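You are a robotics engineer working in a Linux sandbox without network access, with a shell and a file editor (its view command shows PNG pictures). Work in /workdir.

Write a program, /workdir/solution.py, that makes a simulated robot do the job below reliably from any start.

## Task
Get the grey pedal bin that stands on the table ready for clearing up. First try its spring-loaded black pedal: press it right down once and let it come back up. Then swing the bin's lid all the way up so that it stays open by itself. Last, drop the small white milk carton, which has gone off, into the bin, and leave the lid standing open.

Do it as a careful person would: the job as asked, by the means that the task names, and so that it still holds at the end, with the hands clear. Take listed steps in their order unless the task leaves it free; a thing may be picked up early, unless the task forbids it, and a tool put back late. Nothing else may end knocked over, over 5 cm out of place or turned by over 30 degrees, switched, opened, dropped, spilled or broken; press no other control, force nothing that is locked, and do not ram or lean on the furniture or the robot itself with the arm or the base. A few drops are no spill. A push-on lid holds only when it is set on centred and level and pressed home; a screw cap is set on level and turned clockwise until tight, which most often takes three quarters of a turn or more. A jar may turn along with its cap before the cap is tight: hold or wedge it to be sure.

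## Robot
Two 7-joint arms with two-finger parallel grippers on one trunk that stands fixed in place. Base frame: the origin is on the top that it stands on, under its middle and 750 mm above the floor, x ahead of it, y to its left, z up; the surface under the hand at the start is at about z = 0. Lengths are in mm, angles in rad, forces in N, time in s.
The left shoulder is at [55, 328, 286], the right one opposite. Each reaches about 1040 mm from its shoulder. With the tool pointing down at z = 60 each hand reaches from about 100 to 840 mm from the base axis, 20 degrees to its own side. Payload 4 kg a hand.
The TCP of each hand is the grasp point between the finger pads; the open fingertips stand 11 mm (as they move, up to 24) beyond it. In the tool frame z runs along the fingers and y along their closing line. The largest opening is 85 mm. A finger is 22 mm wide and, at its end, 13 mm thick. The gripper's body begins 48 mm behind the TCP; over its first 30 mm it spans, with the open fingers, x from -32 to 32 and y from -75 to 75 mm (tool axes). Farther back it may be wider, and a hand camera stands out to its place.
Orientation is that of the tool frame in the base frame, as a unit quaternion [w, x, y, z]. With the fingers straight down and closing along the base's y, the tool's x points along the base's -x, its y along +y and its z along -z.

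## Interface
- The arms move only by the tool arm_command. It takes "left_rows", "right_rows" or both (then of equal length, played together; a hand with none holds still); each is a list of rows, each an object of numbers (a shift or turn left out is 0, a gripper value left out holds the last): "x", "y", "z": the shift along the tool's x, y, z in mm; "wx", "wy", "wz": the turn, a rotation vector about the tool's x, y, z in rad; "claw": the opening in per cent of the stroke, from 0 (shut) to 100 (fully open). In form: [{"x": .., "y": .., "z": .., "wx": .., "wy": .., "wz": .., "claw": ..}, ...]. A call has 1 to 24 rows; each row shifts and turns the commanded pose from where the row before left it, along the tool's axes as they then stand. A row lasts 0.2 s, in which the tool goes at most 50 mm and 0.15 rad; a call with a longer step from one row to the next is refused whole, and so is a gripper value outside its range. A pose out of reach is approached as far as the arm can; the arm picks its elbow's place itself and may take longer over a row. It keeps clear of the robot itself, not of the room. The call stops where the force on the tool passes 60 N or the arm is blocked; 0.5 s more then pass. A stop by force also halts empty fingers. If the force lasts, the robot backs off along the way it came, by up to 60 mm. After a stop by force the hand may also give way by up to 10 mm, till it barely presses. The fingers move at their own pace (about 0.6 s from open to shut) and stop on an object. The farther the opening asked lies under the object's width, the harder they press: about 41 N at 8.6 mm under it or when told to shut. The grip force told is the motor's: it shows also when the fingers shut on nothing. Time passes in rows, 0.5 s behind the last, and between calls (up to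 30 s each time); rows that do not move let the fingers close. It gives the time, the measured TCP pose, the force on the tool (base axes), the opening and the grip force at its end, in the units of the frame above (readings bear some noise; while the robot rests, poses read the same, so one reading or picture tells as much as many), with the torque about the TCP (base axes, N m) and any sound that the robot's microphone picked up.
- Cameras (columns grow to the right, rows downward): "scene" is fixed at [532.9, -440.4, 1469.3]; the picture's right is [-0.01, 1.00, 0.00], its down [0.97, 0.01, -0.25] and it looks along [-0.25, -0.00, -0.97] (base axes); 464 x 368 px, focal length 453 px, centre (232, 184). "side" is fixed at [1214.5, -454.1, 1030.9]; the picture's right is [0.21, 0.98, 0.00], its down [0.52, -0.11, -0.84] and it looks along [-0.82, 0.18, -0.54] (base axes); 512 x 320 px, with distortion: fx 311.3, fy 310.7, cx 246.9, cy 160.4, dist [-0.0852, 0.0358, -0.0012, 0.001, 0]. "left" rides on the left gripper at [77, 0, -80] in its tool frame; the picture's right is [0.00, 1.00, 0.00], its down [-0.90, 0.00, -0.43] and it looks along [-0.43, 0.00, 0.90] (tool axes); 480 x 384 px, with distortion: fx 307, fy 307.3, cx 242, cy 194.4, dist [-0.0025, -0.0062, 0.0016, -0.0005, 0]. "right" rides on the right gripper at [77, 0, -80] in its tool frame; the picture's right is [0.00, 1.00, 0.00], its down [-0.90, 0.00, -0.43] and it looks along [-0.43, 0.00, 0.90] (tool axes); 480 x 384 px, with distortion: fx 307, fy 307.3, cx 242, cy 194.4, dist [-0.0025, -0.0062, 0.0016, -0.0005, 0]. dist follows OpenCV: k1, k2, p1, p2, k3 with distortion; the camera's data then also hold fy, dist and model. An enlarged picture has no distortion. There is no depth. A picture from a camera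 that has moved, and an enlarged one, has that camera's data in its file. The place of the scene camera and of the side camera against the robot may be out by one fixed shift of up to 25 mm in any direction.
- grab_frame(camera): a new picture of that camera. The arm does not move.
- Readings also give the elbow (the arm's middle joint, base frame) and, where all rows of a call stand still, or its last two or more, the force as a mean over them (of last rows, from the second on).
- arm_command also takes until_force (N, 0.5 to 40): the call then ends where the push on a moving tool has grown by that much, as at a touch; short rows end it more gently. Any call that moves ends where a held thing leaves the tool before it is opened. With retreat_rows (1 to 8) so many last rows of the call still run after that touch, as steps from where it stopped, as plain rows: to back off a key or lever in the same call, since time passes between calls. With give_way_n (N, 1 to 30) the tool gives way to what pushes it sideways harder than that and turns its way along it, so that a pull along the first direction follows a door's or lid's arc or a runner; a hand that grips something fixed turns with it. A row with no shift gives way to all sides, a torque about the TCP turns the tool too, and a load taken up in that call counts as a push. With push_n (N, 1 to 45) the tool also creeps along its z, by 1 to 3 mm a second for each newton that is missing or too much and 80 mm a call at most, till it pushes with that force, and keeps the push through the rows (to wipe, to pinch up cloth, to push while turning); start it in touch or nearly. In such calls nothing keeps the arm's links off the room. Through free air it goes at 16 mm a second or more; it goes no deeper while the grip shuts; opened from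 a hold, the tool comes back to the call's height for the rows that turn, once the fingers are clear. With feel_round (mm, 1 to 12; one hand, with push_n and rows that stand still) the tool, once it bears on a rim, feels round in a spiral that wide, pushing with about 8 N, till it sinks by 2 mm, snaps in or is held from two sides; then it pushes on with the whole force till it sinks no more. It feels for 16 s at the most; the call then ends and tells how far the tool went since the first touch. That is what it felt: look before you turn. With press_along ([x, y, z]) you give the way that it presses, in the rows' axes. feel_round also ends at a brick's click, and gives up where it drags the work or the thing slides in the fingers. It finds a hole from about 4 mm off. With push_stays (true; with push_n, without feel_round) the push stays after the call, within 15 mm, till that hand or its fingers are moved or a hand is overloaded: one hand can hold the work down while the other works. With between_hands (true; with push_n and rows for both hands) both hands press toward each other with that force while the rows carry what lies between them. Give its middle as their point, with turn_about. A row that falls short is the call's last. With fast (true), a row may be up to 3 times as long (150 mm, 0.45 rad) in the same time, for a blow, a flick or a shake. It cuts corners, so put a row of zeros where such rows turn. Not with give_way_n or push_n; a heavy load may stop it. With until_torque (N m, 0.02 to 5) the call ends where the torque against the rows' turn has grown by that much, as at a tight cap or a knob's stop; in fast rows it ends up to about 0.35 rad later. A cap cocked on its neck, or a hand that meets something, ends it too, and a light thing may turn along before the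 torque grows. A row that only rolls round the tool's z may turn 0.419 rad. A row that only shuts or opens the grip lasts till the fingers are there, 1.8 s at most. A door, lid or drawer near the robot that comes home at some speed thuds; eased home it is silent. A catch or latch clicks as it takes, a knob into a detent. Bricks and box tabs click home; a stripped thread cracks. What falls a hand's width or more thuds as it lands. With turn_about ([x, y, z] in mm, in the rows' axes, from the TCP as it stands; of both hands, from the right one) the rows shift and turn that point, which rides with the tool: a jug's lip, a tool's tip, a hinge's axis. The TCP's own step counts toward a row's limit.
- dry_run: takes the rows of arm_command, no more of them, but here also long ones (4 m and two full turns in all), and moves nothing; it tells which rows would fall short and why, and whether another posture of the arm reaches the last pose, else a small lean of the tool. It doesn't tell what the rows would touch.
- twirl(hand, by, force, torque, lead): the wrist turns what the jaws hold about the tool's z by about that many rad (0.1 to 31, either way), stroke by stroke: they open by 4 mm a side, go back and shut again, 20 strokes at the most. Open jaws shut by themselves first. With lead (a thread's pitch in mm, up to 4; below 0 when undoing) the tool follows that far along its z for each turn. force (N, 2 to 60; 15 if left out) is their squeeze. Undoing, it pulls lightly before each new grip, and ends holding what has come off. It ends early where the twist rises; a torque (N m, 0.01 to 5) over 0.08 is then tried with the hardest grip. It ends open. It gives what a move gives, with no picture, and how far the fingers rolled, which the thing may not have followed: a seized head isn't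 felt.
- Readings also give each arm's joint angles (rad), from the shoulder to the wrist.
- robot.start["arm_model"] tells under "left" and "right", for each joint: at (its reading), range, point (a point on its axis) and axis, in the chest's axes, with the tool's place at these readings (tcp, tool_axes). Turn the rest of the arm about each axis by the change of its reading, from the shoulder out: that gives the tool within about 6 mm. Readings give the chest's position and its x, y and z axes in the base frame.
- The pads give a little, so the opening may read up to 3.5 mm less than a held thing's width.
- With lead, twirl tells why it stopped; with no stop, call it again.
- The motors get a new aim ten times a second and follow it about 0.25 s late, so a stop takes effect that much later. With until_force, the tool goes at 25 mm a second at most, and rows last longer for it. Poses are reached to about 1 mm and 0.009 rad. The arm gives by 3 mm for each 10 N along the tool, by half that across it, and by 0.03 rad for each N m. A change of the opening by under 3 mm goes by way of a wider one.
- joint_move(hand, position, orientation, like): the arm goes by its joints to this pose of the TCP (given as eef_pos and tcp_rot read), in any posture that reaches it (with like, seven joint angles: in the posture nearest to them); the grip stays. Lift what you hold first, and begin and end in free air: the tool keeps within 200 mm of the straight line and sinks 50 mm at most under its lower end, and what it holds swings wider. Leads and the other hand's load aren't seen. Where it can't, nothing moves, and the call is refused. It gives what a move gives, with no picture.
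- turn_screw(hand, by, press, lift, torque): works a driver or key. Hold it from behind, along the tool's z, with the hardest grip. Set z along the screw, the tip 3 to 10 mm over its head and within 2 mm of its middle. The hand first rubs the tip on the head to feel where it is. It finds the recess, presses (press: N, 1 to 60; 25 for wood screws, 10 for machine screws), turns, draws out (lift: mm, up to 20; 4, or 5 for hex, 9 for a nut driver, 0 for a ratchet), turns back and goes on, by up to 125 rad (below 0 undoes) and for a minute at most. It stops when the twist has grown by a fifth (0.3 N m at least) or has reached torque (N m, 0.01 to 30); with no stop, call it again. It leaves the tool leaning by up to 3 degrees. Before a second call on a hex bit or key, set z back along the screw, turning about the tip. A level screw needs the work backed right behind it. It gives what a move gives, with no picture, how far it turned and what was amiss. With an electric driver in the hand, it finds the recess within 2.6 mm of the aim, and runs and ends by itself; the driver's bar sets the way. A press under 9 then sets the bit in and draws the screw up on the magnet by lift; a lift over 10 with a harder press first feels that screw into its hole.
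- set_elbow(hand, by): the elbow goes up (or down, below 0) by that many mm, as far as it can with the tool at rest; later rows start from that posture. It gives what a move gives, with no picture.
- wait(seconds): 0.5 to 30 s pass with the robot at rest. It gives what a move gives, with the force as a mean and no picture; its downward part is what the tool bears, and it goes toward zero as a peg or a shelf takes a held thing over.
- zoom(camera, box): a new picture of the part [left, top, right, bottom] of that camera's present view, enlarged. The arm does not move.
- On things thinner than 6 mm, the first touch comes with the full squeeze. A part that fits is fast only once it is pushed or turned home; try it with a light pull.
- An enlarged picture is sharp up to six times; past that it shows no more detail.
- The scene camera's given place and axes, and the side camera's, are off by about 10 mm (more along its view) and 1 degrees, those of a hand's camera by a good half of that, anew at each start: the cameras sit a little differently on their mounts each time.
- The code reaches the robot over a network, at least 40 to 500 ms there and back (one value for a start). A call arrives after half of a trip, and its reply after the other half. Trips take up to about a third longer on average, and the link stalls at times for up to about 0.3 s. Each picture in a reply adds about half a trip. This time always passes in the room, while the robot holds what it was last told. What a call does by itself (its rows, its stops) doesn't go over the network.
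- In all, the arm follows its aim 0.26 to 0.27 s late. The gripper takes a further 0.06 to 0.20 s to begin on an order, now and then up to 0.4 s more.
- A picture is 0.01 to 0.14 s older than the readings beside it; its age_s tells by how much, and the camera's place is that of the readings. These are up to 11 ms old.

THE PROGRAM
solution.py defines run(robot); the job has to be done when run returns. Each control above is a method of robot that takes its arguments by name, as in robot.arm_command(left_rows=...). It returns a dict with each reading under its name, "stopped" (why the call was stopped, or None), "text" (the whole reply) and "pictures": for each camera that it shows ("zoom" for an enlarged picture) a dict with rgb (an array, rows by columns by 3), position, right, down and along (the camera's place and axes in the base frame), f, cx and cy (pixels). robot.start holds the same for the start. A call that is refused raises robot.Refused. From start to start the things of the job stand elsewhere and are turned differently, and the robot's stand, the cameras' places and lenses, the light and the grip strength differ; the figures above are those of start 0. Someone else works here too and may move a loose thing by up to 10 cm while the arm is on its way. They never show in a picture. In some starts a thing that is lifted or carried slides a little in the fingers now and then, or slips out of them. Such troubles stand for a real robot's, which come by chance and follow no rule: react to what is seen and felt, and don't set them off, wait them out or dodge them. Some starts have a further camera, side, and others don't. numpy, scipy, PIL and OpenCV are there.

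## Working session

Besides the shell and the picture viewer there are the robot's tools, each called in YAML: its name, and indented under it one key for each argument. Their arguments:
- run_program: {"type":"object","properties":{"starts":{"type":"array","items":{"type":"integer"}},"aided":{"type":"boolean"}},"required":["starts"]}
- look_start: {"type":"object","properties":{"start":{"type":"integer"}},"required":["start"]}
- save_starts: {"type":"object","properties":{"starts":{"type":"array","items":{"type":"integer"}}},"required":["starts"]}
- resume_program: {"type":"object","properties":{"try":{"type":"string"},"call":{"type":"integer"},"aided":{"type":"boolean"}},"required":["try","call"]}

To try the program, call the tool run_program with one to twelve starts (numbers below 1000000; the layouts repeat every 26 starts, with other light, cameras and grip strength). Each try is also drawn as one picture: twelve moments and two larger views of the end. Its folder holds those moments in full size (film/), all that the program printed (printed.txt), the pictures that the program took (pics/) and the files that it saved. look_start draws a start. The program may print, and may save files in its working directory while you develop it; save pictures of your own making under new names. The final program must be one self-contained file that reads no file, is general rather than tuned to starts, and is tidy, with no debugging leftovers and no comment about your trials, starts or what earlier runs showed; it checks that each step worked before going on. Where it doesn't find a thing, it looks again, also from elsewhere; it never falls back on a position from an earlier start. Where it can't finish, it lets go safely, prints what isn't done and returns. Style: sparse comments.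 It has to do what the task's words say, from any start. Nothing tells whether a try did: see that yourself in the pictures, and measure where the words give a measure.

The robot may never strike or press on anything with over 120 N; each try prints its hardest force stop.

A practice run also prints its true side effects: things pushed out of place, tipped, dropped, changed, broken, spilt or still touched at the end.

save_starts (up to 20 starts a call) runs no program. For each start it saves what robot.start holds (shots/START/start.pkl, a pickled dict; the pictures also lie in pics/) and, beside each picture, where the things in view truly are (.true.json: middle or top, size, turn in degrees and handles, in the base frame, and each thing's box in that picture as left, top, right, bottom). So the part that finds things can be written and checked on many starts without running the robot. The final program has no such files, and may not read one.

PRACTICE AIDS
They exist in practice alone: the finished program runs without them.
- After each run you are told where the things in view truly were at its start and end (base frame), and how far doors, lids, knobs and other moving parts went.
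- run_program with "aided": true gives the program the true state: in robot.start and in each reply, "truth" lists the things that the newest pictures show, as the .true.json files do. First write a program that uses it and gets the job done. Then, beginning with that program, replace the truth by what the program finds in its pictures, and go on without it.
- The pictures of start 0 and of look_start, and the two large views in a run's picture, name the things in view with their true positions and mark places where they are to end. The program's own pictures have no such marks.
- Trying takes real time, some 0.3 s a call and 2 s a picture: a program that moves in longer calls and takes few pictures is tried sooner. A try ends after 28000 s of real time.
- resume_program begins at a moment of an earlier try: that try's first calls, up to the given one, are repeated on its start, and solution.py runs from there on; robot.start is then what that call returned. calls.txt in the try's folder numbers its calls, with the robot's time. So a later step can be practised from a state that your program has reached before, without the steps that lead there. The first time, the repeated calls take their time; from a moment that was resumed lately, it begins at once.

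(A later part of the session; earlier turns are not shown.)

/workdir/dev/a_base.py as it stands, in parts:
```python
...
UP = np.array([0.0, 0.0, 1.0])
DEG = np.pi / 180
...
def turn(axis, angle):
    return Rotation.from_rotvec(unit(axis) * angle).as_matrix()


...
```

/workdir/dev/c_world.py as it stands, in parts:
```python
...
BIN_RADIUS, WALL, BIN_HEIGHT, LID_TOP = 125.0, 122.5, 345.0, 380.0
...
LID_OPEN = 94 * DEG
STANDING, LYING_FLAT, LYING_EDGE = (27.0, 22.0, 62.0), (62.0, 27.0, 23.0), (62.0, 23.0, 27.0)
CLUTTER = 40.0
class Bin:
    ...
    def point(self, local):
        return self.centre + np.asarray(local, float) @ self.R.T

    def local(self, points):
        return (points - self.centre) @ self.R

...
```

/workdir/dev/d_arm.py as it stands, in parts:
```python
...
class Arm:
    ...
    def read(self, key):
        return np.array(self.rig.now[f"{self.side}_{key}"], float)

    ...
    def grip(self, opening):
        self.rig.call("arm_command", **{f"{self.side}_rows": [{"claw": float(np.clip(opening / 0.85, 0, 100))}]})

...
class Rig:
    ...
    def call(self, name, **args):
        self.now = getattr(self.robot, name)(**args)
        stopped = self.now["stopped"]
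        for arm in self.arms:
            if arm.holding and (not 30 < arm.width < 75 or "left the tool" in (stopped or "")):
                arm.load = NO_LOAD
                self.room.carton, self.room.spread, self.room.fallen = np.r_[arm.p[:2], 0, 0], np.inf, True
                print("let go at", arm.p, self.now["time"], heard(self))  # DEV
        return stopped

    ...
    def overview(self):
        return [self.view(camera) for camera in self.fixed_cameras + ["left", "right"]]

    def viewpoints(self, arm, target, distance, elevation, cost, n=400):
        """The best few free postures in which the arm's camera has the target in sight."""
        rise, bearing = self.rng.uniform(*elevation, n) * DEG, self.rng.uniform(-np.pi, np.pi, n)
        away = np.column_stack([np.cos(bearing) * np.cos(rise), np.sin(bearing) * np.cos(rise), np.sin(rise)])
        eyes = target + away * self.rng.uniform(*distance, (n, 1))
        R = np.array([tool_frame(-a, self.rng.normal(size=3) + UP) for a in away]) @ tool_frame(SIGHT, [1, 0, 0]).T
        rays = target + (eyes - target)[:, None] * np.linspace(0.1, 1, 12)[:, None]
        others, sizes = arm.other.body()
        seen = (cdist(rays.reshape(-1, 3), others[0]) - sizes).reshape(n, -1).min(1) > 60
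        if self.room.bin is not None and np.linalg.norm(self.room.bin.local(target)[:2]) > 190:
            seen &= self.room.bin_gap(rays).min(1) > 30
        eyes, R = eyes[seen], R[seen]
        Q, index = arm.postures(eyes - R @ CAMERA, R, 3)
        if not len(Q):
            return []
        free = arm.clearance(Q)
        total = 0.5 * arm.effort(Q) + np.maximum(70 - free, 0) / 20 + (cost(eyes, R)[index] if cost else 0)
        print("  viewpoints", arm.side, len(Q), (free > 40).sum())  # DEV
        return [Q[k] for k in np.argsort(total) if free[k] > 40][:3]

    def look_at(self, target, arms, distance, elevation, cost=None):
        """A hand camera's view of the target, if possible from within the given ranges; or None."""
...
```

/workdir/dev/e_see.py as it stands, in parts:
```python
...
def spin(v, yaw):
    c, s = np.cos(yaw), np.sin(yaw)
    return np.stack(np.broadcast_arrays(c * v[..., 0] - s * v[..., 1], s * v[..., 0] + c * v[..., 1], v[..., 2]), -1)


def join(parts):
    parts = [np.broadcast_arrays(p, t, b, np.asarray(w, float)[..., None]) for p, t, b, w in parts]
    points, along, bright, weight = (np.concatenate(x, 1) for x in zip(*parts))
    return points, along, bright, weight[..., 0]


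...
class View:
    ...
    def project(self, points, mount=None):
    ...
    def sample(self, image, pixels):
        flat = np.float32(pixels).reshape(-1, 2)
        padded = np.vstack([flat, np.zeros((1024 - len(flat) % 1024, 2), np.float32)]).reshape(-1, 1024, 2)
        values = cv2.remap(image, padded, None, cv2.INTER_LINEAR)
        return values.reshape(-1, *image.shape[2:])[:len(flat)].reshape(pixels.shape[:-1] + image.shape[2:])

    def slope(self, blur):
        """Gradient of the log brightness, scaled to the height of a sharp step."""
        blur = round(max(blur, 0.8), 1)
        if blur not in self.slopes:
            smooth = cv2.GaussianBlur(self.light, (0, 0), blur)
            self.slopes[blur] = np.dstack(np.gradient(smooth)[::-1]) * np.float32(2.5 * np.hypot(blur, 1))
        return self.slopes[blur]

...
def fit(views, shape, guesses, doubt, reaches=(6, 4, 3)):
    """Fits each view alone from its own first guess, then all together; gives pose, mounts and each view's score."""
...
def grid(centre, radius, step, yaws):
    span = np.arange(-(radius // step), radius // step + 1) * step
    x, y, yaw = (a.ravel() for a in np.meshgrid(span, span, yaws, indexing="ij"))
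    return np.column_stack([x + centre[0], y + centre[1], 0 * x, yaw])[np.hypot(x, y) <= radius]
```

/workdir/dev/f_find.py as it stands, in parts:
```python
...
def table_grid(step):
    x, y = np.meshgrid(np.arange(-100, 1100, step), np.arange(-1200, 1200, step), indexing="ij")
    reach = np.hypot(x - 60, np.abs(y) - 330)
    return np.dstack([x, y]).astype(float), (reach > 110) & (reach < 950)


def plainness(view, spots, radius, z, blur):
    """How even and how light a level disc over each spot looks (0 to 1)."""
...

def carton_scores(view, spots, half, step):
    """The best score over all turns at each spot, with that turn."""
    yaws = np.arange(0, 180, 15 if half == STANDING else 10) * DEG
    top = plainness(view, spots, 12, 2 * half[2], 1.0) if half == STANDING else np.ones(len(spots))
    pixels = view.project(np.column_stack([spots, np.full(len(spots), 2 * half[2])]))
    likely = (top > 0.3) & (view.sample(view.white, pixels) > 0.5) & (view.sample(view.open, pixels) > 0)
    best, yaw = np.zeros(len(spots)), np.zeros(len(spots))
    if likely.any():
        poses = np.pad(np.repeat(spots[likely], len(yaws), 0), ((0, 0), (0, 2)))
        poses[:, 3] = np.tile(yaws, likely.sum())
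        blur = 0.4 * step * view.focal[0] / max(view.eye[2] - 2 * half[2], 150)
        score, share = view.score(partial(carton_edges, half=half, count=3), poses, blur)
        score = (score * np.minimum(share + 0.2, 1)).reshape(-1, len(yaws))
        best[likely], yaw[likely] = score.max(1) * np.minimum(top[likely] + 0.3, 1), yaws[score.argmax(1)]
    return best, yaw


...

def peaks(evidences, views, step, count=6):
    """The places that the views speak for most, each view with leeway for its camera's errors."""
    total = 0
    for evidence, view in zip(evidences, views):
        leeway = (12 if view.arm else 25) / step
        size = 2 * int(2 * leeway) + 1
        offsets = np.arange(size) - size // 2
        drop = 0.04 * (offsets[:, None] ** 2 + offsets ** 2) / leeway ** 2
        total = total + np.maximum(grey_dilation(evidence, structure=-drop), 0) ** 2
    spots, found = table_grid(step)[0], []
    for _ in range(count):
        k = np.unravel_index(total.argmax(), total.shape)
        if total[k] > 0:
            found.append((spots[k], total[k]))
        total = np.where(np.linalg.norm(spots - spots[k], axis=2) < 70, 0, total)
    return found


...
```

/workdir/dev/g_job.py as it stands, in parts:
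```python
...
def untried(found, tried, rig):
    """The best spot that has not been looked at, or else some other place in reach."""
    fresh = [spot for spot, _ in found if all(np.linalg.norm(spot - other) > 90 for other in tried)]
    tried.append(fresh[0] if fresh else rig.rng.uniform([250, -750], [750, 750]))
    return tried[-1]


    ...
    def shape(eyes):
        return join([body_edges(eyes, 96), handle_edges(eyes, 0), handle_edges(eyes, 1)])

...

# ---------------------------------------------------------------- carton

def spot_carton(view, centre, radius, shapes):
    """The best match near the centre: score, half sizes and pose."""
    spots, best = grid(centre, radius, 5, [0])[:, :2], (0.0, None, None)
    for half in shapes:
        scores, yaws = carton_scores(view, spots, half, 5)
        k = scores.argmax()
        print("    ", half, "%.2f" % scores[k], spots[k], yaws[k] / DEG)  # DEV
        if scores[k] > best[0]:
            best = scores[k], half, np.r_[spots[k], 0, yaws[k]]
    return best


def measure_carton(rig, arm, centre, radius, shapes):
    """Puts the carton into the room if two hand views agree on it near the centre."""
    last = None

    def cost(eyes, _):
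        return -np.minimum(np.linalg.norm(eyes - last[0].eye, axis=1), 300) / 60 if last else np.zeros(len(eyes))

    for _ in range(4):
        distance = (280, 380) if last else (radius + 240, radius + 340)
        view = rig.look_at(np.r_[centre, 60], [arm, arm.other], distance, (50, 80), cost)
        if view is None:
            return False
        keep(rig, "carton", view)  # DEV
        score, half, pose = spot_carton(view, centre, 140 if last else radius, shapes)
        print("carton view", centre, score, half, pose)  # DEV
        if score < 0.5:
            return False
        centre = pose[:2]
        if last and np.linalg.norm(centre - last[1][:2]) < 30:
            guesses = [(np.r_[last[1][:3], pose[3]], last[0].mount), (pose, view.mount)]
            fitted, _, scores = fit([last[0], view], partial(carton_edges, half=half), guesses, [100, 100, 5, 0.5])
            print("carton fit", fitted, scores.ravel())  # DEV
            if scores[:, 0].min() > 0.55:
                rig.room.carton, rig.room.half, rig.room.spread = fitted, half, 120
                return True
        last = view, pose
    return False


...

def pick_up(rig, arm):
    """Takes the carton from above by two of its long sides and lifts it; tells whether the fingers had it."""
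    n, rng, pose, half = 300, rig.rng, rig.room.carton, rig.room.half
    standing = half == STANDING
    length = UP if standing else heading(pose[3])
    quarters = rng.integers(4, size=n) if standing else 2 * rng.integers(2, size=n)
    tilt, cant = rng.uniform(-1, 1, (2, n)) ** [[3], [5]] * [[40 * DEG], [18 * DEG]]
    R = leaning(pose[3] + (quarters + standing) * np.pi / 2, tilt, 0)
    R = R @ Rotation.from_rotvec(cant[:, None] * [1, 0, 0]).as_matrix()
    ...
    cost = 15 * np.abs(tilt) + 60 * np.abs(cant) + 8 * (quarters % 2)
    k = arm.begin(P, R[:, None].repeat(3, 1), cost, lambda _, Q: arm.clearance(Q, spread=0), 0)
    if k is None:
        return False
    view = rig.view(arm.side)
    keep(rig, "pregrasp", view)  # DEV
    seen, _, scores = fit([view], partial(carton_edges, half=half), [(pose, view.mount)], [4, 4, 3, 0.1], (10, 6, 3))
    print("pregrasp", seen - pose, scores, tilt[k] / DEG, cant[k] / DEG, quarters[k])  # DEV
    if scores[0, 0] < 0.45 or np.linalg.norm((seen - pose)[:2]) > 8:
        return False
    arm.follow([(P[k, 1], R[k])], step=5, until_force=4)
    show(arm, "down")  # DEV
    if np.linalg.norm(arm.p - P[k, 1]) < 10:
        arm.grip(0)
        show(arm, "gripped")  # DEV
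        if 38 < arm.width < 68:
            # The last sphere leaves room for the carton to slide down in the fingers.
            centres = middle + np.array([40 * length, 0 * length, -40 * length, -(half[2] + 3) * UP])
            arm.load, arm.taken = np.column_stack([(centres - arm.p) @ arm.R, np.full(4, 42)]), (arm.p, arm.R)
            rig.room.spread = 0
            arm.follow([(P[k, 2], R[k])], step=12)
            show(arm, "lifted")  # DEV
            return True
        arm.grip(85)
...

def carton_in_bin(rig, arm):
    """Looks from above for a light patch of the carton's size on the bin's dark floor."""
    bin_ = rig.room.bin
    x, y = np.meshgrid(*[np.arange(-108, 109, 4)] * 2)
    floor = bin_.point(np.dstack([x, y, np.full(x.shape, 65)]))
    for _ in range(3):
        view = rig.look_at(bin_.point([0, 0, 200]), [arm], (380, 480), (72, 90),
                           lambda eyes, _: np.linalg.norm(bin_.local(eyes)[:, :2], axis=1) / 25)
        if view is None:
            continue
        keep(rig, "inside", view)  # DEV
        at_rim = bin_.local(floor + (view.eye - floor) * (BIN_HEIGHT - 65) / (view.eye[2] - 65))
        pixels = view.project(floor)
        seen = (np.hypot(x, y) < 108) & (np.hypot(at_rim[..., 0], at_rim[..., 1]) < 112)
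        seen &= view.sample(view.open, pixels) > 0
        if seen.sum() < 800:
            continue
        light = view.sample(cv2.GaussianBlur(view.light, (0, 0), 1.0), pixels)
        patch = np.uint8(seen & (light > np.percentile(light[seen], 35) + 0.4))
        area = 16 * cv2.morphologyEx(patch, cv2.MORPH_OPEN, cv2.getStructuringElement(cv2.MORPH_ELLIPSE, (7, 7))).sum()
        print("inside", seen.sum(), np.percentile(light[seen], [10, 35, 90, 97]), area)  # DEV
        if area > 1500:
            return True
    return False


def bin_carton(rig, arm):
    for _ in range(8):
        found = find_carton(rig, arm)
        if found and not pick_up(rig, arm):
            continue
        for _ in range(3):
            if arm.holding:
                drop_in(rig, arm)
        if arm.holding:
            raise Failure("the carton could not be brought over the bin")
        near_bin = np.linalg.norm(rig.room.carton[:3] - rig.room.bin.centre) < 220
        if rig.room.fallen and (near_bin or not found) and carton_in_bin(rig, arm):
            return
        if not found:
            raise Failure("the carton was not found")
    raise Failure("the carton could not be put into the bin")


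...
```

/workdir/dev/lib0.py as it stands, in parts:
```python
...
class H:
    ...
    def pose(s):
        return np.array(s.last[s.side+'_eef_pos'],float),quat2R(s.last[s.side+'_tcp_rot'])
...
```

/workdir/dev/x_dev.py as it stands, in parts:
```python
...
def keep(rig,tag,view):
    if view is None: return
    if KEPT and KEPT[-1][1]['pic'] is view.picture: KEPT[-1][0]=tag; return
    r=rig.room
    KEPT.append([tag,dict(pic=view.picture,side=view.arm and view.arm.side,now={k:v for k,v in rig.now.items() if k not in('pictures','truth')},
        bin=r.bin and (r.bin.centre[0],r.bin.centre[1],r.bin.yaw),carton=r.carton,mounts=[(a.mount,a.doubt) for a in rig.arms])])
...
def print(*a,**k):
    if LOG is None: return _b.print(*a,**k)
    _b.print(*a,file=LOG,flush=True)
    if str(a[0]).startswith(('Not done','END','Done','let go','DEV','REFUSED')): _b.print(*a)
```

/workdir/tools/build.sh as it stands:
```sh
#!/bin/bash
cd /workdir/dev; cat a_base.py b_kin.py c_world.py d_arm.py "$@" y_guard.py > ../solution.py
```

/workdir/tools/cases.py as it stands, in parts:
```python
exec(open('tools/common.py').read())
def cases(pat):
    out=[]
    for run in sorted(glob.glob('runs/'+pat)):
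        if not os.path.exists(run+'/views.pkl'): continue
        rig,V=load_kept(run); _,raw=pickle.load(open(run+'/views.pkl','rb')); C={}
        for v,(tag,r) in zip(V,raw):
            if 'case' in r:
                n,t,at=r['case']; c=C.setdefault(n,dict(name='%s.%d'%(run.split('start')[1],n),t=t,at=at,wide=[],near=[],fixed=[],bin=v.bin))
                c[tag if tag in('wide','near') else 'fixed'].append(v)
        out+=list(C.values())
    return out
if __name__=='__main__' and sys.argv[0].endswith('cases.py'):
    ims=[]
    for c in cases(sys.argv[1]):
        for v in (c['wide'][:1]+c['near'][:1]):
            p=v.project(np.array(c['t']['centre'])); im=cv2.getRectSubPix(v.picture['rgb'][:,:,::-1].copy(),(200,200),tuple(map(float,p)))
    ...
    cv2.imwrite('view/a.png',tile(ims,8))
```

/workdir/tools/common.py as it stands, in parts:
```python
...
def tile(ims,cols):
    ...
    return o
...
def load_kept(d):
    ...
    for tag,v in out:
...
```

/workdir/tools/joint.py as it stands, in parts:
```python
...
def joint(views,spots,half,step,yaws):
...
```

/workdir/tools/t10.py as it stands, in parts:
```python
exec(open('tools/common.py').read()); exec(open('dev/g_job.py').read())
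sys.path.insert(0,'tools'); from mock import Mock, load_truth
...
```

View /workdir/view/a.png

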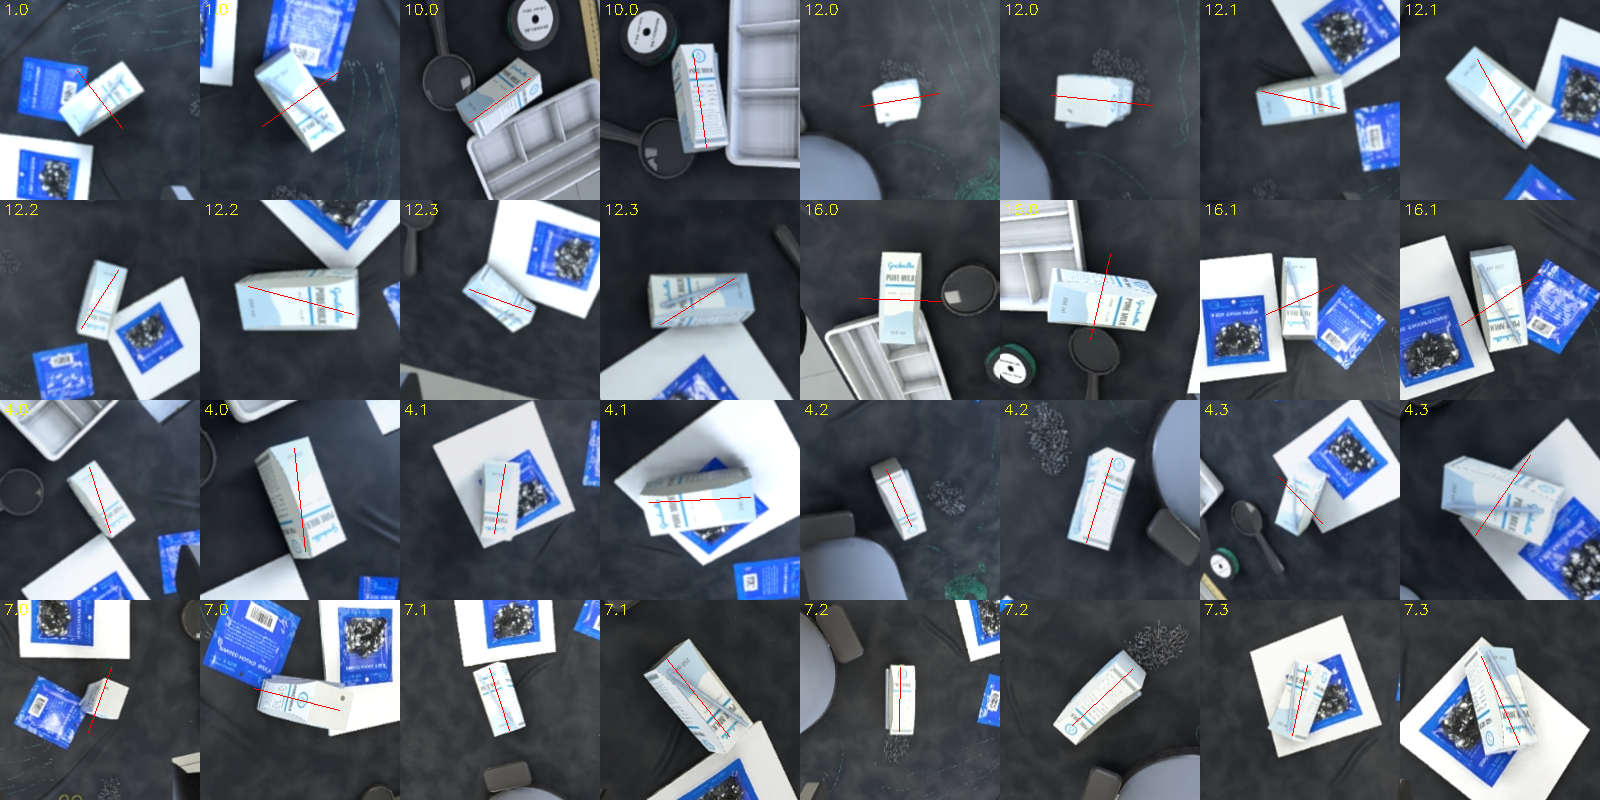

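```bash
cd /workdir && for r in runs/016* runs/017* runs/018*; do echo -n "$r "; grep 'carton fit' $r/log.txt | sed 's/carton fit //; s/\] \[.*/]/' | tr '\n' ' '; echo; done
cat > tools/ncc.py <<'E'
exec(open('tools/joint.py').read().split("for c in cases")[0])
def agree(views,pose,half):
    x,y=np.meshgrid(np.arange(-half[0]+8,half[0]-7,2.),np.arange(-half[1]+6,half[1]-5,2.)); best=-1
    for z in np.arange(-8,21,2):
        pts=pose[:3]*[1,1,0]+spin(np.dstack([x,y,0*x+2*half[2]+z]),pose[3])
        A=[]
        for v in views:
            a=v.sample(v.light,v.project(pts)); a=cv2.GaussianBlur(a,(0,0),1.0); a=a-a.mean(); A.append((a/np.sqrt((a**2).mean()+0.02**2)).ravel())
        A=np.array(A); C=A@A.T/A.shape[1]; s=C[np.triu_indices(len(A),1)].mean()
        if s>best: best,bz=s,z
    return best,bz
for c in cases(sys.argv[1]):
    T=np.array(c['t']['centre']); o=[]
    for key,centre,rad,step in (('wide',c['at'],280,8),('near',T[:2]+[13,-9],200,6)):
        res=[]
        for half,z in (((62,26,25),0),((62,26,25),10)):
            spots=grid(centre,rad,step,[0])[:,:3]+z*UP
            P,S=joint(c[key],spots,half,step,np.arange(0,180,12)*DEG); res.append(np.column_stack([P,S]))
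        r=np.vstack(res); s=key
        for _ in range(4):
            if not len(r): break
            k=r[:,4].argmax(); d=np.linalg.norm(r[k,:2]-T[:2]); a,z=agree(c[key],r[k,:4],(62,26,25))
            s+=' %s%.2f/%5.2f@%2d'%('*' if d<15 else '~' if d<60 else ' ',r[k,4],a,z); r=r[np.linalg.norm(r[:,:2]-r[k,:2],axis=1)>45]
        o.append(s)
    print('%5s'%c['name'],'%3d'%c['t']['tilt'],' || '.join(o))
E
python3 tools/ncc.py '021*'
```

```text
runs/016_start19 [619.72  77.34  -1.34   1.57] [620.12  76.51  -0.38   1.56] 
runs/016_start22 [ 339.84 -301.77   -0.      0.84] [ 340.13 -301.58   -0.38    0.86] [ 499.81 -302.06   -0.41    0.91] [ 499.55 -301.69   -0.27    0.91] [ 496.92 -299.91   -0.46    0.89] 
runs/017_start131 [565.5    8.77  -0.95   1.74] [564.24   7.74  -0.3    1.75] 
runs/017_start132 [560.45 -98.14   1.41   2.58] [560.21 -98.15  -0.34   2.57] 
runs/017_start134 [509.95  54.63  -0.53   2.26] [508.94  54.6   -1.02   2.23] 
runs/017_start135 [ 453.73 -336.48   -0.7     1.77] [ 453.6  -336.85   -0.48    1.76] 
runs/017_start136 [504.49  -9.28  -0.94   0.88] [504.16  -8.84  -1.61   0.89] 
runs/017_start137 [721.34 210.83   1.15   0.21] [721.44 209.79   1.74   0.21] 
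runs/017_start138 [ 568.46 -114.15    1.29    0.6 ] [ 567.73 -115.04    2.01    0.59] 
runs/017_start142 [651.62 230.98   1.94   2.76] [650.98 231.19   0.71   2.75] 
runs/018_start133 [663.29 117.51   0.16   2.79] [662.59 116.99   1.03   2.81] 
runs/018_start139 [580.36 -10.4   -1.82   1.91] [580.11  -8.66  -2.12   1.9 ] 
runs/018_start140 [486.21 -71.23  -0.32   2.37] [485.21 -71.14   0.48   2.35] 
runs/018_start141 [524.29  16.78   0.49   0.11] [524.27  18.32  -1.57   0.12] 
runs/018_start143 [ 503.97 -255.28   -0.8    -0.13] [ 504.75 -254.94    0.27    3.03] 
runs/018_start144 [476.47  59.47  -2.07   1.28] [477.18  59.05  -1.32   1.29] 
runs/018_start145 [478.71  37.4    0.58   2.67] [478.32  37.03  -0.74   2.7 ] 
runs/018_start146 [479.08  76.39  -0.32  -0.09] [480.02  74.97  -0.25  -0.09] 
runs/018_start147 [607.88 -81.56   0.79   1.81] [607.54 -80.51   1.2    1.84] 
runs/018_start148 [ 445.81 -312.54   -1.53    0.08] [ 446.72 -313.33   -0.78    0.08] [ 448.01 -310.92   -0.63    0.07] 
  1.0  92 wide *0.84/ 0.87@-2  0.40/ 0.01@14 ~0.35/ 0.70@-8 ~0.34/ 0.99@-6 || near *0.81/ 0.92@-2 ~0.33/ 0.68@-8 ~0.33/ 0.92@-8  0.27/ 0.07@ 0
 10.0  91 wide *0.60/ 0.87@ 2  0.41/ 0.16@20  0.38/ 0.08@20  0.38/ 0.45@-8 || near *0.50/ 0.73@ 2  0.33/ 0.13@-8  0.31/ 0.10@-8  0.29/ 0.04@-8
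 12.0   4 wide ~0.51/ 0.46@20 ~0.29/ 0.66@-8  0.26/ 0.11@-8  0.25/ 0.44@-8 || near ~0.32/ 0.45@20  0.23/ 0.82@-8 ~0.23/ 0.80@20 ~0.21/ 0.85@20
 12.1  87 wide *0.67/ 0.84@ 2  0.42/ 0.61@-8 ~0.32/ 0.99@-8  0.30/ 0.55@-8 || near *0.70/ 0.88@ 2 ~0.39/ 0.99@-4  0.32/ 0.04@ 0 ~0.30/ 0.70@-2
 12.2  88 wide *0.87/ 0.87@ 2  0.42/ 0.67@20  0.40/ 0.17@-4 ~0.39/ 1.00@-4 || near *0.78/ 0.89@ 2  0.47/ 0.08@20 ~0.34/ 0.60@ 4 ~0.32/ 0.99@-2
 12.3  94 wide *0.75/ 0.90@ 4  0.49/ 0.21@18  0.40/ 0.33@-8 ~0.39/ 0.50@-8 || near *0.72/ 0.90@ 0 ~0.36/ 0.48@-8 ~0.34/ 0.33@-8  0.28/ 0.17@20
 16.0 121 wide *0.57/ 0.72@10  0.38/ 0.38@-8  0.37/ 0.08@-6  0.35/ 0.44@-8 || near *0.43/ 0.46@14  0.39/-0.07@-8  0.30/ 0.24@10 ~0.29/ 0.96@-8
 16.1  89 wide *0.79/ 0.88@ 0 ~0.35/ 0.98@-8  0.34/ 0.20@-8 ~0.33/ 0.60@-8 || near *0.74/ 0.89@ 0  0.31/ 0.16@20  0.31/ 0.07@-8 ~0.29/ 0.42@ 2
  4.0  92 wide *0.82/ 0.82@ 2  0.41/ 0.20@20  0.40/ 0.58@-8  0.37/ 0.28@-8 || near *0.76/ 0.79@ 2 ~0.41/ 0.80@-8  0.39/ 0.40@20  0.32/ 0.09@20
  4.1  89 wide  0.38/-0.01@-8 ~0.37/ 0.76@-8  0.35/ 0.32@-8  0.30/ 0.13@-8 || near *0.36/ 0.59@ 4  0.30/-0.11@ 0  0.28/ 0.22@ 2  0.25/-0.07@-8
  4.2  90 wide *0.78/ 0.95@ 8 ~0.34/ 0.94@-4  0.33/ 0.10@-8 ~0.33/ 0.99@ 4 || near *0.75/ 0.94@ 6 ~0.32/ 0.92@ 0 ~0.30/ 0.99@ 4  0.29/ 0.73@20
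  4.3  90 wide *0.59/ 0.92@ 4  0.44/ 0.14@-8 ~0.31/ 0.09@20  0.31/ 0.35@-8 || near *0.55/ 0.72@ 4  0.27/ 0.34@-8 ~0.27/ 0.97@ 0  0.24/-0.02@-8
  7.0   4 wide ~0.39/ 0.01@20  0.39/ 0.16@-8  0.39/ 0.03@-8  0.38/ 0.13@ 4 || near  0.35/-0.03@-8 ~0.34/ 0.83@-8  0.30/ 0.14@-6  0.26/ 0.20@-8
  7.1  90 wide *0.59/ 0.69@ 2  0.35/-0.22@20  0.34/ 0.15@-8 ~0.33/ 0.06@-6 || near *0.61/ 0.82@-2 ~0.35/ 0.99@-4  0.32/ 0.18@-8  0.31/ 0.15@-8
  7.2  90 wide *0.72/ 0.62@ 2 ~0.36/ 0.94@-8  0.33/ 0.05@-8 ~0.29/ 0.97@ 0 || near *0.68/ 0.81@ 8 ~0.34/ 0.92@-4 ~0.29/ 0.98@ 2  0.22/ 0.85@-8
  7.3  87 wide  0.37/ 0.23@-8 *0.36/ 0.90@12 ~0.35/ 0.23@-8  0.32/ 0.29@20 || near *0.45/ 0.88@10 ~0.28/ 0.19@-8  0.25/ 0.04@-8  0.25/ 0.19@-8
```

```bash
cd /workdir && cp -r dev dev_v1 && python3 - <<'E'
import re
def sub(path, old, new, count=1):
    s=open(path).read(); assert s.count(old)>=1,(path,old); open(path,'w').write(s.replace(old,new) if count==0 else s.replace(old,new,count))
def between(path, a, b, new):
    s=open(path).read(); i=s.index(a); j=s.index(b,i); open(path,'w').write(s[:i]+new+s[j:])
sub('dev/c_world.py','STANDING, LYING_FLAT, LYING_EDGE = (27.0, 22.0, 62.0), (62.0, 27.0, 23.0), (62.0, 23.0, 27.0)','STANDING, LYING = (27.0, 22.0, 62.0), (62.0, 26.0, 26.0)')
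sub('dev/e_see.py','''    def slope(self, blur):''','''    def whiteness(self, points):
        """1 where the points look white, -1 where they don't, 0 where they are out of sight."""
        pixels = self.project(points)
        return np.sign(self.sample(self.white, pixels) - 0.5) * self.sample(self.open, pixels)

    def slope(self, blur):''')
between('dev/f_find.py','def carton_scores','def peaks','''def carton_scores(views, spots, half, step):
    """The views' best joint score over all turns at each spot, with that turn."""
    yaws, tops = np.arange(0, 180, 12) * DEG, np.column_stack([spots, np.full(len(spots), 2 * half[2])])
    votes = np.array([view.whiteness(tops) for view in views])
    plain = np.ones(len(spots))
    if half == STANDING:
        plain = np.max([plainness(view, spots, 12, 2 * half[2], 1.0) for view in views], 0)
    likely = (plain > 0.3) & (votes.min(0) >= 0) & (votes.sum(0) >= min(len(views), 2))
    poses = np.pad(np.repeat(spots[likely], len(yaws), 0), ((0, 0), (0, 2)))
    poses[:, 3] = np.tile(yaws, likely.sum())
    total = np.zeros((len(spots), len(yaws)))
    for view in views if likely.any() else ():
        blur = 0.4 * step * view.focal[0] / max(view.eye[2] - 2 * half[2], 150)
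        score, share = view.score(partial(carton_edges, half=half, count=3), poses, blur)
        total[likely] += (score * np.minimum(share + 0.2, 1)).reshape(-1, len(yaws))
    return total.max(1) / len(views) * np.minimum(plain + 0.3, 1), yaws[total.argmax(1)]


def carton_evidence(view, half, step=6):
    spots, usable = table_grid(step)
    evidence = np.zeros(usable.shape)
    evidence[usable] = np.maximum(carton_scores([view], spots[usable], half, step)[0] - 0.25, 0)
    return evidence


def print_agreement(views, pose, half):
    """How alike the carton's upper face looks in the views; things at other heights shift against each other."""
    x, y = np.meshgrid(*[np.arange(7 - h, h - 6, 2.0) for h in half[:2]])
    best = 0
    for z in 2 * half[2] + np.arange(-6, 15, 2):
        face = np.r_[pose[:2], z] + spin(np.dstack([x, y, 0 * x]), pose[3])
        patches = [cv2.GaussianBlur(view.sample(view.light, view.project(face)), (0, 0), 1.0) for view in views]
        covariance = np.cov([patch.ravel() for patch in patches])
        spread = np.sqrt(np.diag(covariance) + 0.02 ** 2)
        best = max(best, (covariance / np.outer(spread, spread))[np.triu_indices(len(views), 1)].mean())
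    return best


''')
E
cat > tools/joint2.py <<'E'
exec(open('tools/cases.py').read())
LYING=eval(sys.argv[2]) if len(sys.argv)>2 else LYING
for c in cases(sys.argv[1]):
    T=np.array(c['t']['centre']); o=[]
    for key,centre,rad,step in (('wide',c['at'],280,8),('near',T[:2]+[13,-9],130,5)):
        t=time.time(); spots=grid(centre,rad,step,[0])[:,:2]; d=np.linalg.norm(spots-T[:2],axis=1); s=key; best=(0,)
        for half in (STANDING,LYING):
            S,Y=carton_scores(c[key],spots,half,step); k=S.argmax()
            s+=' %s %.2f d%3d far %.2f'%('SL'[half!=STANDING],S[k],d[k],S[d>60].max())
            if S[k]>best[0]: best=S[k],half,np.r_[spots[k],0,Y[k]]
        s+=' t%.1f'%(time.time()-t)
        if key=='near':
            _,half,pose=best
            f,_,sc=fit(c[key],partial(carton_edges,half=half),[(pose,v.mount) for v in c[key]],[100,100,5,0.5])
            s+=' fit d%.0f z%.0f dyaw%.0f %s agree %.2f'%(np.linalg.norm(f[:2]-T[:2]),f[2],(f[3]-pose[3])/DEG,sc[:,0],print_agreement(c[key],f,half))
        o.append(s)
    print('%5s'%c['name'],'%3d'%c['t']['tilt'],' || '.join(o))
E
python3 tools/joint2.py '021*'; python3 tools/joint2.py '021*' '(62.,25.,28.)'
```

```text
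  1.0  92 wide S 0.27 d171 far 0.27 L 0.84 d  4 far 0.40 t0.4 || near S 0.39 d114 far 0.39 L 0.72 d  3 far 0.20 t0.2 fit d2 z-4 dyaw3 [0.76 0.77 0.87] agree 0.92
 10.0  91 wide S 0.49 d274 far 0.49 L 0.60 d  4 far 0.41 t2.0 || near S 0.32 d 93 far 0.32 L 0.50 d  2 far 0.31 t1.3 fit d1 z-1 dyaw7 [0.68 0.49 0.31] agree 0.89
 12.0   4 wide S 0.81 d  0 far 0.28 L 0.50 d 35 far 0.26 t1.2 || near S 0.80 d  2 far 0.15 L 0.29 d 22 far 0.09 t0.3 fit d1 z2 dyaw0 [0.79 0.82 0.8 ] agree 0.55
 12.1  87 wide S 0.32 d112 far 0.32 L 0.68 d  5 far 0.40 t1.2 || near S 0.33 d135 far 0.33 L 0.75 d  2 far 0.26 t0.5 fit d2 z-0 dyaw-1 [0.72 0.66 0.86] agree 0.88
 12.2  88 wide S 0.51 d 17 far 0.32 L 0.86 d  4 far 0.41 t0.9 || near S 0.33 d 72 far 0.33 L 0.74 d  2 far 0.43 t0.6 fit d1 z1 dyaw-1 [0.84 0.68 0.71] agree 0.90
 12.3  94 wide S 0.29 d159 far 0.29 L 0.74 d  5 far 0.51 t0.7 || near S 0.26 d 26 far 0.22 L 0.72 d  2 far 0.27 t0.8 fit d1 z1 dyaw2 [0.75 0.71 0.72] agree 0.90
 16.0 121 wide S 0.44 d 25 far 0.29 L 0.52 d  0 far 0.39 t3.0 || near S 0.32 d  6 far 0.25 L 0.39 d  2 far 0.28 t1.3 fit d6 z-2 dyaw4 [0.34 0.37 0.35] agree 0.45
 16.1  89 wide S 0.36 d  6 far 0.21 L 0.77 d  1 far 0.34 t0.7 || near S 0.34 d 47 far 0.26 L 0.71 d  2 far 0.25 t0.6 fit d0 z-6 dyaw1 [0.94 0.69 0.77] agree 0.90
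  4.0  92 wide S 0.38 d123 far 0.38 L 0.82 d  2 far 0.41 t2.5 || near S 0.26 d 56 far 0.25 L 0.74 d  3 far 0.28 t0.8 fit d0 z-2 dyaw-2 [0.87 0.72 0.76] agree 0.81
  4.1  89 wide S 0.31 d 27 far 0.22 L 0.36 d  1 far 0.35 t0.8 || near S 0.26 d  9 far 0.20 L 0.36 d 25 far 0.28 t0.8 fit d27 z1 dyaw-1 [0.34 0.24 0.41] agree 0.72
  4.2  90 wide S 0.28 d182 far 0.28 L 0.78 d  3 far 0.31 t1.3 || near S 0.23 d132 far 0.23 L 0.74 d  3 far 0.25 t0.8 fit d2 z3 dyaw2 [0.68 0.78 0.82] agree 0.84
  4.3  90 wide S 0.29 d 40 far 0.27 L 0.60 d  1 far 0.44 t0.5 || near S 0.27 d104 far 0.27 L 0.55 d  2 far 0.25 t0.7 fit d1 z-2 dyaw-4 [0.69 0.73 0.53] agree 0.92
  7.0   4 wide S 0.65 d  5 far 0.34 L 0.40 d 33 far 0.38 t1.0 || near S 0.71 d  5 far 0.36 L 0.25 d 27 far 0.24 t0.5 fit d6 z-0 dyaw2 [0.54 0.79 0.72] agree 0.25
  7.1  90 wide S 0.38 d138 far 0.38 L 0.59 d  3 far 0.35 t1.9 || near S 0.25 d 79 far 0.25 L 0.59 d  4 far 0.31 t0.6 fit d0 z-3 dyaw6 [0.69 0.85 0.9 ] agree 0.94
  7.2  90 wide S 0.36 d267 far 0.36 L 0.73 d  4 far 0.34 t1.1 || near S 0.17 d 29 far 0.13 L 0.68 d  5 far 0.23 t0.5 fit d4 z4 dyaw-6 [0.73 0.77 0.62] agree 0.85
  7.3  87 wide S 0.28 d 90 far 0.28 L 0.38 d 98 far 0.38 t0.8 || near S 0.29 d 54 far 0.21 L 0.42 d  6 far 0.25 t1.0 fit d3 z2 dyaw0 [0.4  0.17 0.61] agree 0.87
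  1.0  92 wide S 0.27 d171 far 0.27 L 0.81 d  4 far 0.38 t0.5 || near S 0.39 d114 far 0.39 L 0.67 d  5 far 0.19 t0.3 fit d3 z-6 dyaw3 [0.71 0.72 0.85] agree 0.92
 10.0  91 wide S 0.49 d274 far 0.49 L 0.59 d  4 far 0.35 t1.9 || near S 0.32 d 93 far 0.32 L 0.48 d  2 far 0.30 t1.3 fit d2 z-1 dyaw2 [0.6  0.41 0.42] agree 0.89
 12.0   4 wide S 0.81 d  0 far 0.28 L 0.50 d 35 far 0.25 t0.9 || near S 0.80 d  2 far 0.15 L 0.30 d 17 far 0.09 t0.3 fit d1 z2 dyaw0 [0.79 0.82 0.8 ] agree 0.55
 12.1  87 wide S 0.32 d112 far 0.32 L 0.66 d  5 far 0.41 t1.2 || near S 0.33 d135 far 0.33 L 0.68 d  2 far 0.24 t0.3 fit d2 z-3 dyaw-1 [0.72 0.55 0.83] agree 0.88
 12.2  88 wide S 0.51 d 17 far 0.32 L 0.87 d  4 far 0.41 t0.7 || near S 0.33 d 72 far 0.33 L 0.73 d  2 far 0.48 t0.5 fit d2 z-3 dyaw-1 [0.83 0.66 0.7 ] agree 0.91
 12.3  94 wide S 0.29 d159 far 0.29 L 0.74 d  3 far 0.48 t0.6 || near S 0.26 d 26 far 0.22 L 0.70 d  2 far 0.28 t0.5 fit d1 z-1 dyaw1 [0.74 0.65 0.7 ] agree 0.89
 16.0 121 wide S 0.44 d 25 far 0.29 L 0.52 d 11 far 0.39 t1.9 || near S 0.32 d  6 far 0.25 L 0.37 d  7 far 0.27 t0.8 fit d8 z-1 dyaw-2 [0.44 0.23 0.32] agree 0.51
 16.1  89 wide S 0.36 d  6 far 0.21 L 0.75 d  6 far 0.31 t0.4 || near S 0.34 d 47 far 0.26 L 0.64 d  2 far 0.24 t0.4 fit d1 z-9 dyaw2 [0.78 0.7  0.77] agree 0.90
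  4.0  92 wide S 0.38 d123 far 0.38 L 0.81 d  2 far 0.39 t1.7 || near S 0.26 d 56 far 0.25 L 0.67 d  3 far 0.27 t0.5 fit d1 z-5 dyaw-2 [0.86 0.75 0.74] agree 0.84
  4.1  89 wide S 0.31 d 27 far 0.22 L 0.36 d  1 far 0.36 t0.6 || near S 0.26 d  9 far 0.20 L 0.37 d  5 far 0.28 t0.5 fit d1 z0 dyaw6 [0.6  0.4  0.23] agree 0.85
  4.2  90 wide S 0.28 d182 far 0.28 L 0.80 d  3 far 0.31 t0.9 || near S 0.23 d132 far 0.23 L 0.78 d  2 far 0.24 t0.6 fit d1 z1 dyaw0 [0.76 0.82 0.86] agree 0.92
  4.3  90 wide S 0.29 d 40 far 0.27 L 0.58 d  1 far 0.42 t0.3 || near S 0.27 d104 far 0.27 L 0.53 d  8 far 0.26 t0.4 fit d2 z-3 dyaw6 [0.62 0.65 0.51] agree 0.92
  7.0   4 wide S 0.65 d  5 far 0.34 L 0.39 d149 far 0.39 t0.7 || near S 0.71 d  5 far 0.36 L 0.37 d 33 far 0.24 t0.3 fit d6 z-0 dyaw2 [0.54 0.79 0.72] agree 0.25
  7.1  90 wide S 0.38 d138 far 0.38 L 0.58 d  3 far 0.34 t1.4 || near S 0.25 d 79 far 0.25 L 0.57 d  4 far 0.30 t0.4 fit d1 z-5 dyaw6 [0.64 0.78 0.81] agree 0.94
  7.2  90 wide S 0.36 d267 far 0.36 L 0.73 d  4 far 0.32 t0.9 || near S 0.17 d 29 far 0.13 L 0.68 d  5 far 0.23 t0.3 fit d5 z-0 dyaw-6 [0.72 0.78 0.7 ] agree 0.86
  7.3  87 wide S 0.28 d 90 far 0.28 L 0.38 d  2 far 0.36 t0.7 || near S 0.29 d 54 far 0.21 L 0.39 d  2 far 0.23 t0.8 fit d2 z2 dyaw-0 [0.42 0.17 0.54] agree 0.89
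```

```bash
cd /workdir && cat > tools/ed.py <<'E'
def sub(path, old, new):
    path='/workdir/dev/'+path; s=open(path).read(); assert s.count(old)==1,(path,old,s.count(old)); open(path,'w').write(s.replace(old,new))
def between(path, a, b, new):
    path='/workdir/dev/'+path; s=open(path).read(); i=s.index(a); j=s.index(b,i); open(path,'w').write(s[:i]+new+s[j:])
E
python3 - <<'E'
exec(open('tools/ed.py').read())
sub('c_world.py','(62.0, 26.0, 26.0)','(62.0, 25.5, 27.0)')
between('f_find.py','def carton_evidence','def print_agreement','''def carton_evidence(view, half, centre, radius, step=6):
    spots, usable = table_grid(step)
    usable &= np.linalg.norm(spots - centre, axis=2) < radius
    evidence = np.zeros(usable.shape)
    evidence[usable] = np.maximum(carton_scores([view], spots[usable], half, step)[0] - 0.25, 0)
    return evidence


''')
between('g_job.py','def spot_carton','def pick_up','''def spot_carton(views, centre, radius, shapes):
    """Half sizes and pose of the best match near the centre, or None."""
    step = 5 if radius < 200 else 8
    spots, found = grid(centre, radius, step, [0])[:, :2], []
    for half in shapes:
        scores, yaws = carton_scores(views, spots, half, step)
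        k = scores.argmax()
        print("    ", half, "%.2f" % scores[k], spots[k], yaws[k] / DEG)  # DEV
        if scores[k] > LEAST_SCORE[half]:
            found.append((scores[k], half, np.r_[spots[k], 0, yaws[k]]))
    return max(found, key=lambda match: match[0])[1:] if found else None


def measure_carton(rig, arm, centre, radius, shapes):
    """Puts the carton into the room if views from afar and from near by agree on it."""
    views, far_looks = [], 3 if LYING in shapes else 1

    def cost(eyes, _):
        return -np.min(cdist(eyes, [view.eye for view in views]), 1).clip(0, 300) / 60

    for look in range(1 - far_looks, 4):
        distance = 280 if look > 0 else radius + 220
        view = rig.look_at(np.r_[centre, 60], [arm], (distance, distance + 100), (50, 82), views and cost)
        if view is None:
            return False
        keep(rig, "carton", view)  # DEV
        views = views[-2:] + [view]
        if look < 0:
            continue
        match = spot_carton(views, centre, 130 if look else radius, shapes)
        print("carton view", look, centre, match)  # DEV
        if match is None:
            return False
        half, pose = match
        centre = pose[:2]
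        if look:
            guesses = [(pose, seen.mount) for seen in views]
            pose, _, scores = fit(views, partial(carton_edges, half=half), guesses, [100, 100, 5, 0.5])
            print("carton fit", pose, scores.ravel(), print_agreement(views, pose, half))  # DEV
            if scores[:, 0].min() > 0.55 or (look == 3 and print_agreement(views, pose, half) > 0.4):
                rig.room.carton, rig.room.half, rig.room.spread = pose, half, 120
                return True
    return False


def find_carton(rig, arm):
    """Looks for the carton where it last was, and then farther round."""
    room, views, evidences, tried = rig.room, [], [], []
    known, last = room.carton.any(), room.carton[:2]
    arm.grip(85)
    if known and measure_carton(rig, arm, last, *((270, [STANDING, LYING]) if room.fallen else (140, [STANDING]))):
        return True
    room.spread = np.inf
    for attempt in range(7):
        shapes = [STANDING, LYING] if room.fallen or attempt > 1 else [STANDING]
        views += rig.overview()
        evidences += [np.max([carton_evidence(view, half, last, 500 if known else np.inf) for half in shapes], 0)
                      for view in views[len(evidences):]]
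        if measure_carton(rig, arm, untried(peaks(evidences, views, 6), tried, rig), 150, shapes):
            return True
    return False


''')
sub('g_job.py','''# ---------------------------------------------------------------- carton

''','''# ---------------------------------------------------------------- carton

# A lying carton's outline is faint where it rests against something white.
LEAST_SCORE = {STANDING: 0.45, LYING: 0.25}


''')
sub('g_job.py','if scores[0, 0] < 0.45 or','if scores[0, 0] < LEAST_SCORE[half] or')
sub('g_job.py','if np.linalg.norm(arm.p - P[k, 1]) < 10:','if np.linalg.norm(arm.p - P[k, 1]) < (10 if standing else 18):')
sub('g_job.py','38 < arm.width < 68','38 < arm.width < 74')
sub('d_arm.py','not 30 < arm.width < 75','not 30 < arm.width < 78')
sub('d_arm.py','if self.room.bin is not None and np.linalg.norm(self.room.bin.local(target)[:2]) > 190:','if self.room.bin and target[2] < 100:')
between('g_job.py','def carton_in_bin','def bin_carton','''def carton_in_bin(rig, arm):
    """Looks from above for the carton's edges and print on the bin's plain floor, beside the pedal's lever."""
    bin_, floor = rig.room.bin, grid([0, 0], 100, 2, [0])[:, :3] + 65 * UP
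    floor = floor[(floor[:, 0] < 45) | (np.abs(floor[:, 1]) > 26)]
    for _ in range(3):
        view = rig.look_at(bin_.point([0, 0, 200]), [arm], (380, 480), (72, 90),
                           lambda eyes, _: np.linalg.norm(bin_.local(eyes)[:, :2], axis=1) / 25)
        if view is None:
            continue
        keep(rig, "inside", view)  # DEV
        eye, pixels = bin_.local(view.eye), view.project(bin_.point(floor))
        at_rim = floor + (eye - floor) * (BIN_HEIGHT - 65) / (eye[2] - 65)
        seen = (np.linalg.norm(at_rim[:, :2], axis=1) < 108) & (view.sample(view.open, pixels) > 0)
        detail = np.linalg.norm(view.sample(view.slope(1.0) - 0.34 * view.slope(4.0), pixels), axis=1)
        area = 4 * (seen & (detail > 0.2)).sum()
        print("inside", seen.sum(), np.percentile(detail, [25, 50, 90]), area)  # DEV
        if area > 1000:
            return True
    return False


''')
E
cat > tools/ins3.py <<'E'
exec(open('tools/common.py').read())
for d in sys.argv[1:]:
  for run in sorted(glob.glob('runs/'+d)):
    if not os.path.exists(run+'/views.pkl'): continue
    rig,V=load_kept(run); o=[]
    for view in V:
        if view.tag=='inside':
            bin_, floor = view.bin, grid([0, 0], 100, 2, [0])[:, :3] + 65 * UP
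            floor = floor[(floor[:, 0] < 45) | (np.abs(floor[:, 1]) > 26)]
            eye, pixels = bin_.local(view.eye), view.project(bin_.point(floor))
            at_rim = floor + (eye - floor) * (BIN_HEIGHT - 65) / (eye[2] - 65)
            seen = (np.linalg.norm(at_rim[:, :2], axis=1) < 108) & (view.sample(view.open, pixels) > 0)
            detail = np.linalg.norm(view.sample(view.slope(1.0) - 0.34 * view.slope(4.0), pixels), axis=1)
            o.append('%d med %.3f area %d'%(seen.sum(),np.median(detail),4*(seen&(detail>0.2)).sum()))
    print(run[5:],o)
E
python3 tools/ins3.py '016*' '017*' '018*' '020*'
```

```text
016_start19 ['7123 med 0.033 area 3772']
016_start22 ['7123 med 0.056 area 4288']
017_start131 ['7123 med 0.039 area 3780']
017_start132 ['7123 med 0.039 area 3772']
017_start134 ['7123 med 0.033 area 4180']
017_start135 ['7123 med 0.039 area 3748']
017_start136 ['7123 med 0.061 area 5636']
017_start137 ['7123 med 0.054 area 2896']
017_start138 ['7123 med 0.033 area 2856']
017_start142 ['7123 med 0.049 area 3092']
018_start133 ['7123 med 0.045 area 3136']
018_start139 ['7123 med 0.053 area 4020']
018_start140 ['7123 med 0.030 area 3048']
018_start141 ['7123 med 0.052 area 3356']
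018_start143 ['7123 med 0.049 area 3600']
018_start144 ['7123 med 0.029 area 2784']
018_start145 ['7123 med 0.036 area 4308']
018_start146 ['7123 med 0.053 area 3572']
018_start147 ['7123 med 0.032 area 3352']
018_start148 ['7123 med 0.054 area 4388']
020_start150 ['7123 med 0.022 area 152', '7123 med 0.021 area 60']
020_start151 ['7123 med 0.019 area 136', '7123 med 0.020 area 212']
020_start153 ['7123 med 0.020 area 272', '7123 med 0.041 area 4120']
020_start154 ['7123 med 0.024 area 76', '7123 med 0.051 area 4044']
020_start163 ['7123 med 0.029 area 352', '7123 med 0.048 area 3724']
```

```bash
cd /workdir && python3 - <<'E'
exec(open('tools/ed.py').read())
sub('g_job.py','views and cost)','cost if views else None)')
E
tools/build.sh e_see.py f_find.py x_dev.py g_job.py z_drop.py && python3 -c "import ast;ast.parse(open('solution.py').read())" && awk 'length>120' solution.py | grep -v DEV | head
```

```text
    """What the arms keep clear of: the bin with its lid at any of some angles, and the carton with a spread round it."""
        """The shape's edge samples in the picture: own points, pixels, normals, signedness, weights in and out of sight."""
    print(tag,'t',l['time'],'p',l[d+'_eef_pos'],'F',l[d+'_force'],'w',l[d+'_gripper_width'],'q',l[d+'_joint angles'],'stop',l['stopped'], '|', l['text'].split('chest axes')[1].split(']]')[1].strip()[:200])
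    KEPT.append([tag,dict(pic=view.picture,side=view.arm and view.arm.side,now={k:v for k,v in rig.now.items() if k not in('pictures','truth')},
        bin=r.bin and (r.bin.centre[0],r.bin.centre[1],r.bin.yaw),carton=r.carton,mounts=[(a.mount,a.doubt) for a in rig.arms])])
        if arm.begin(p[None, None].repeat(4, 0), R[None, None].repeat(4, 0), np.zeros(4), lambda _, Q: arm.clearance(Q, opening=85), 15) is not None: break
```

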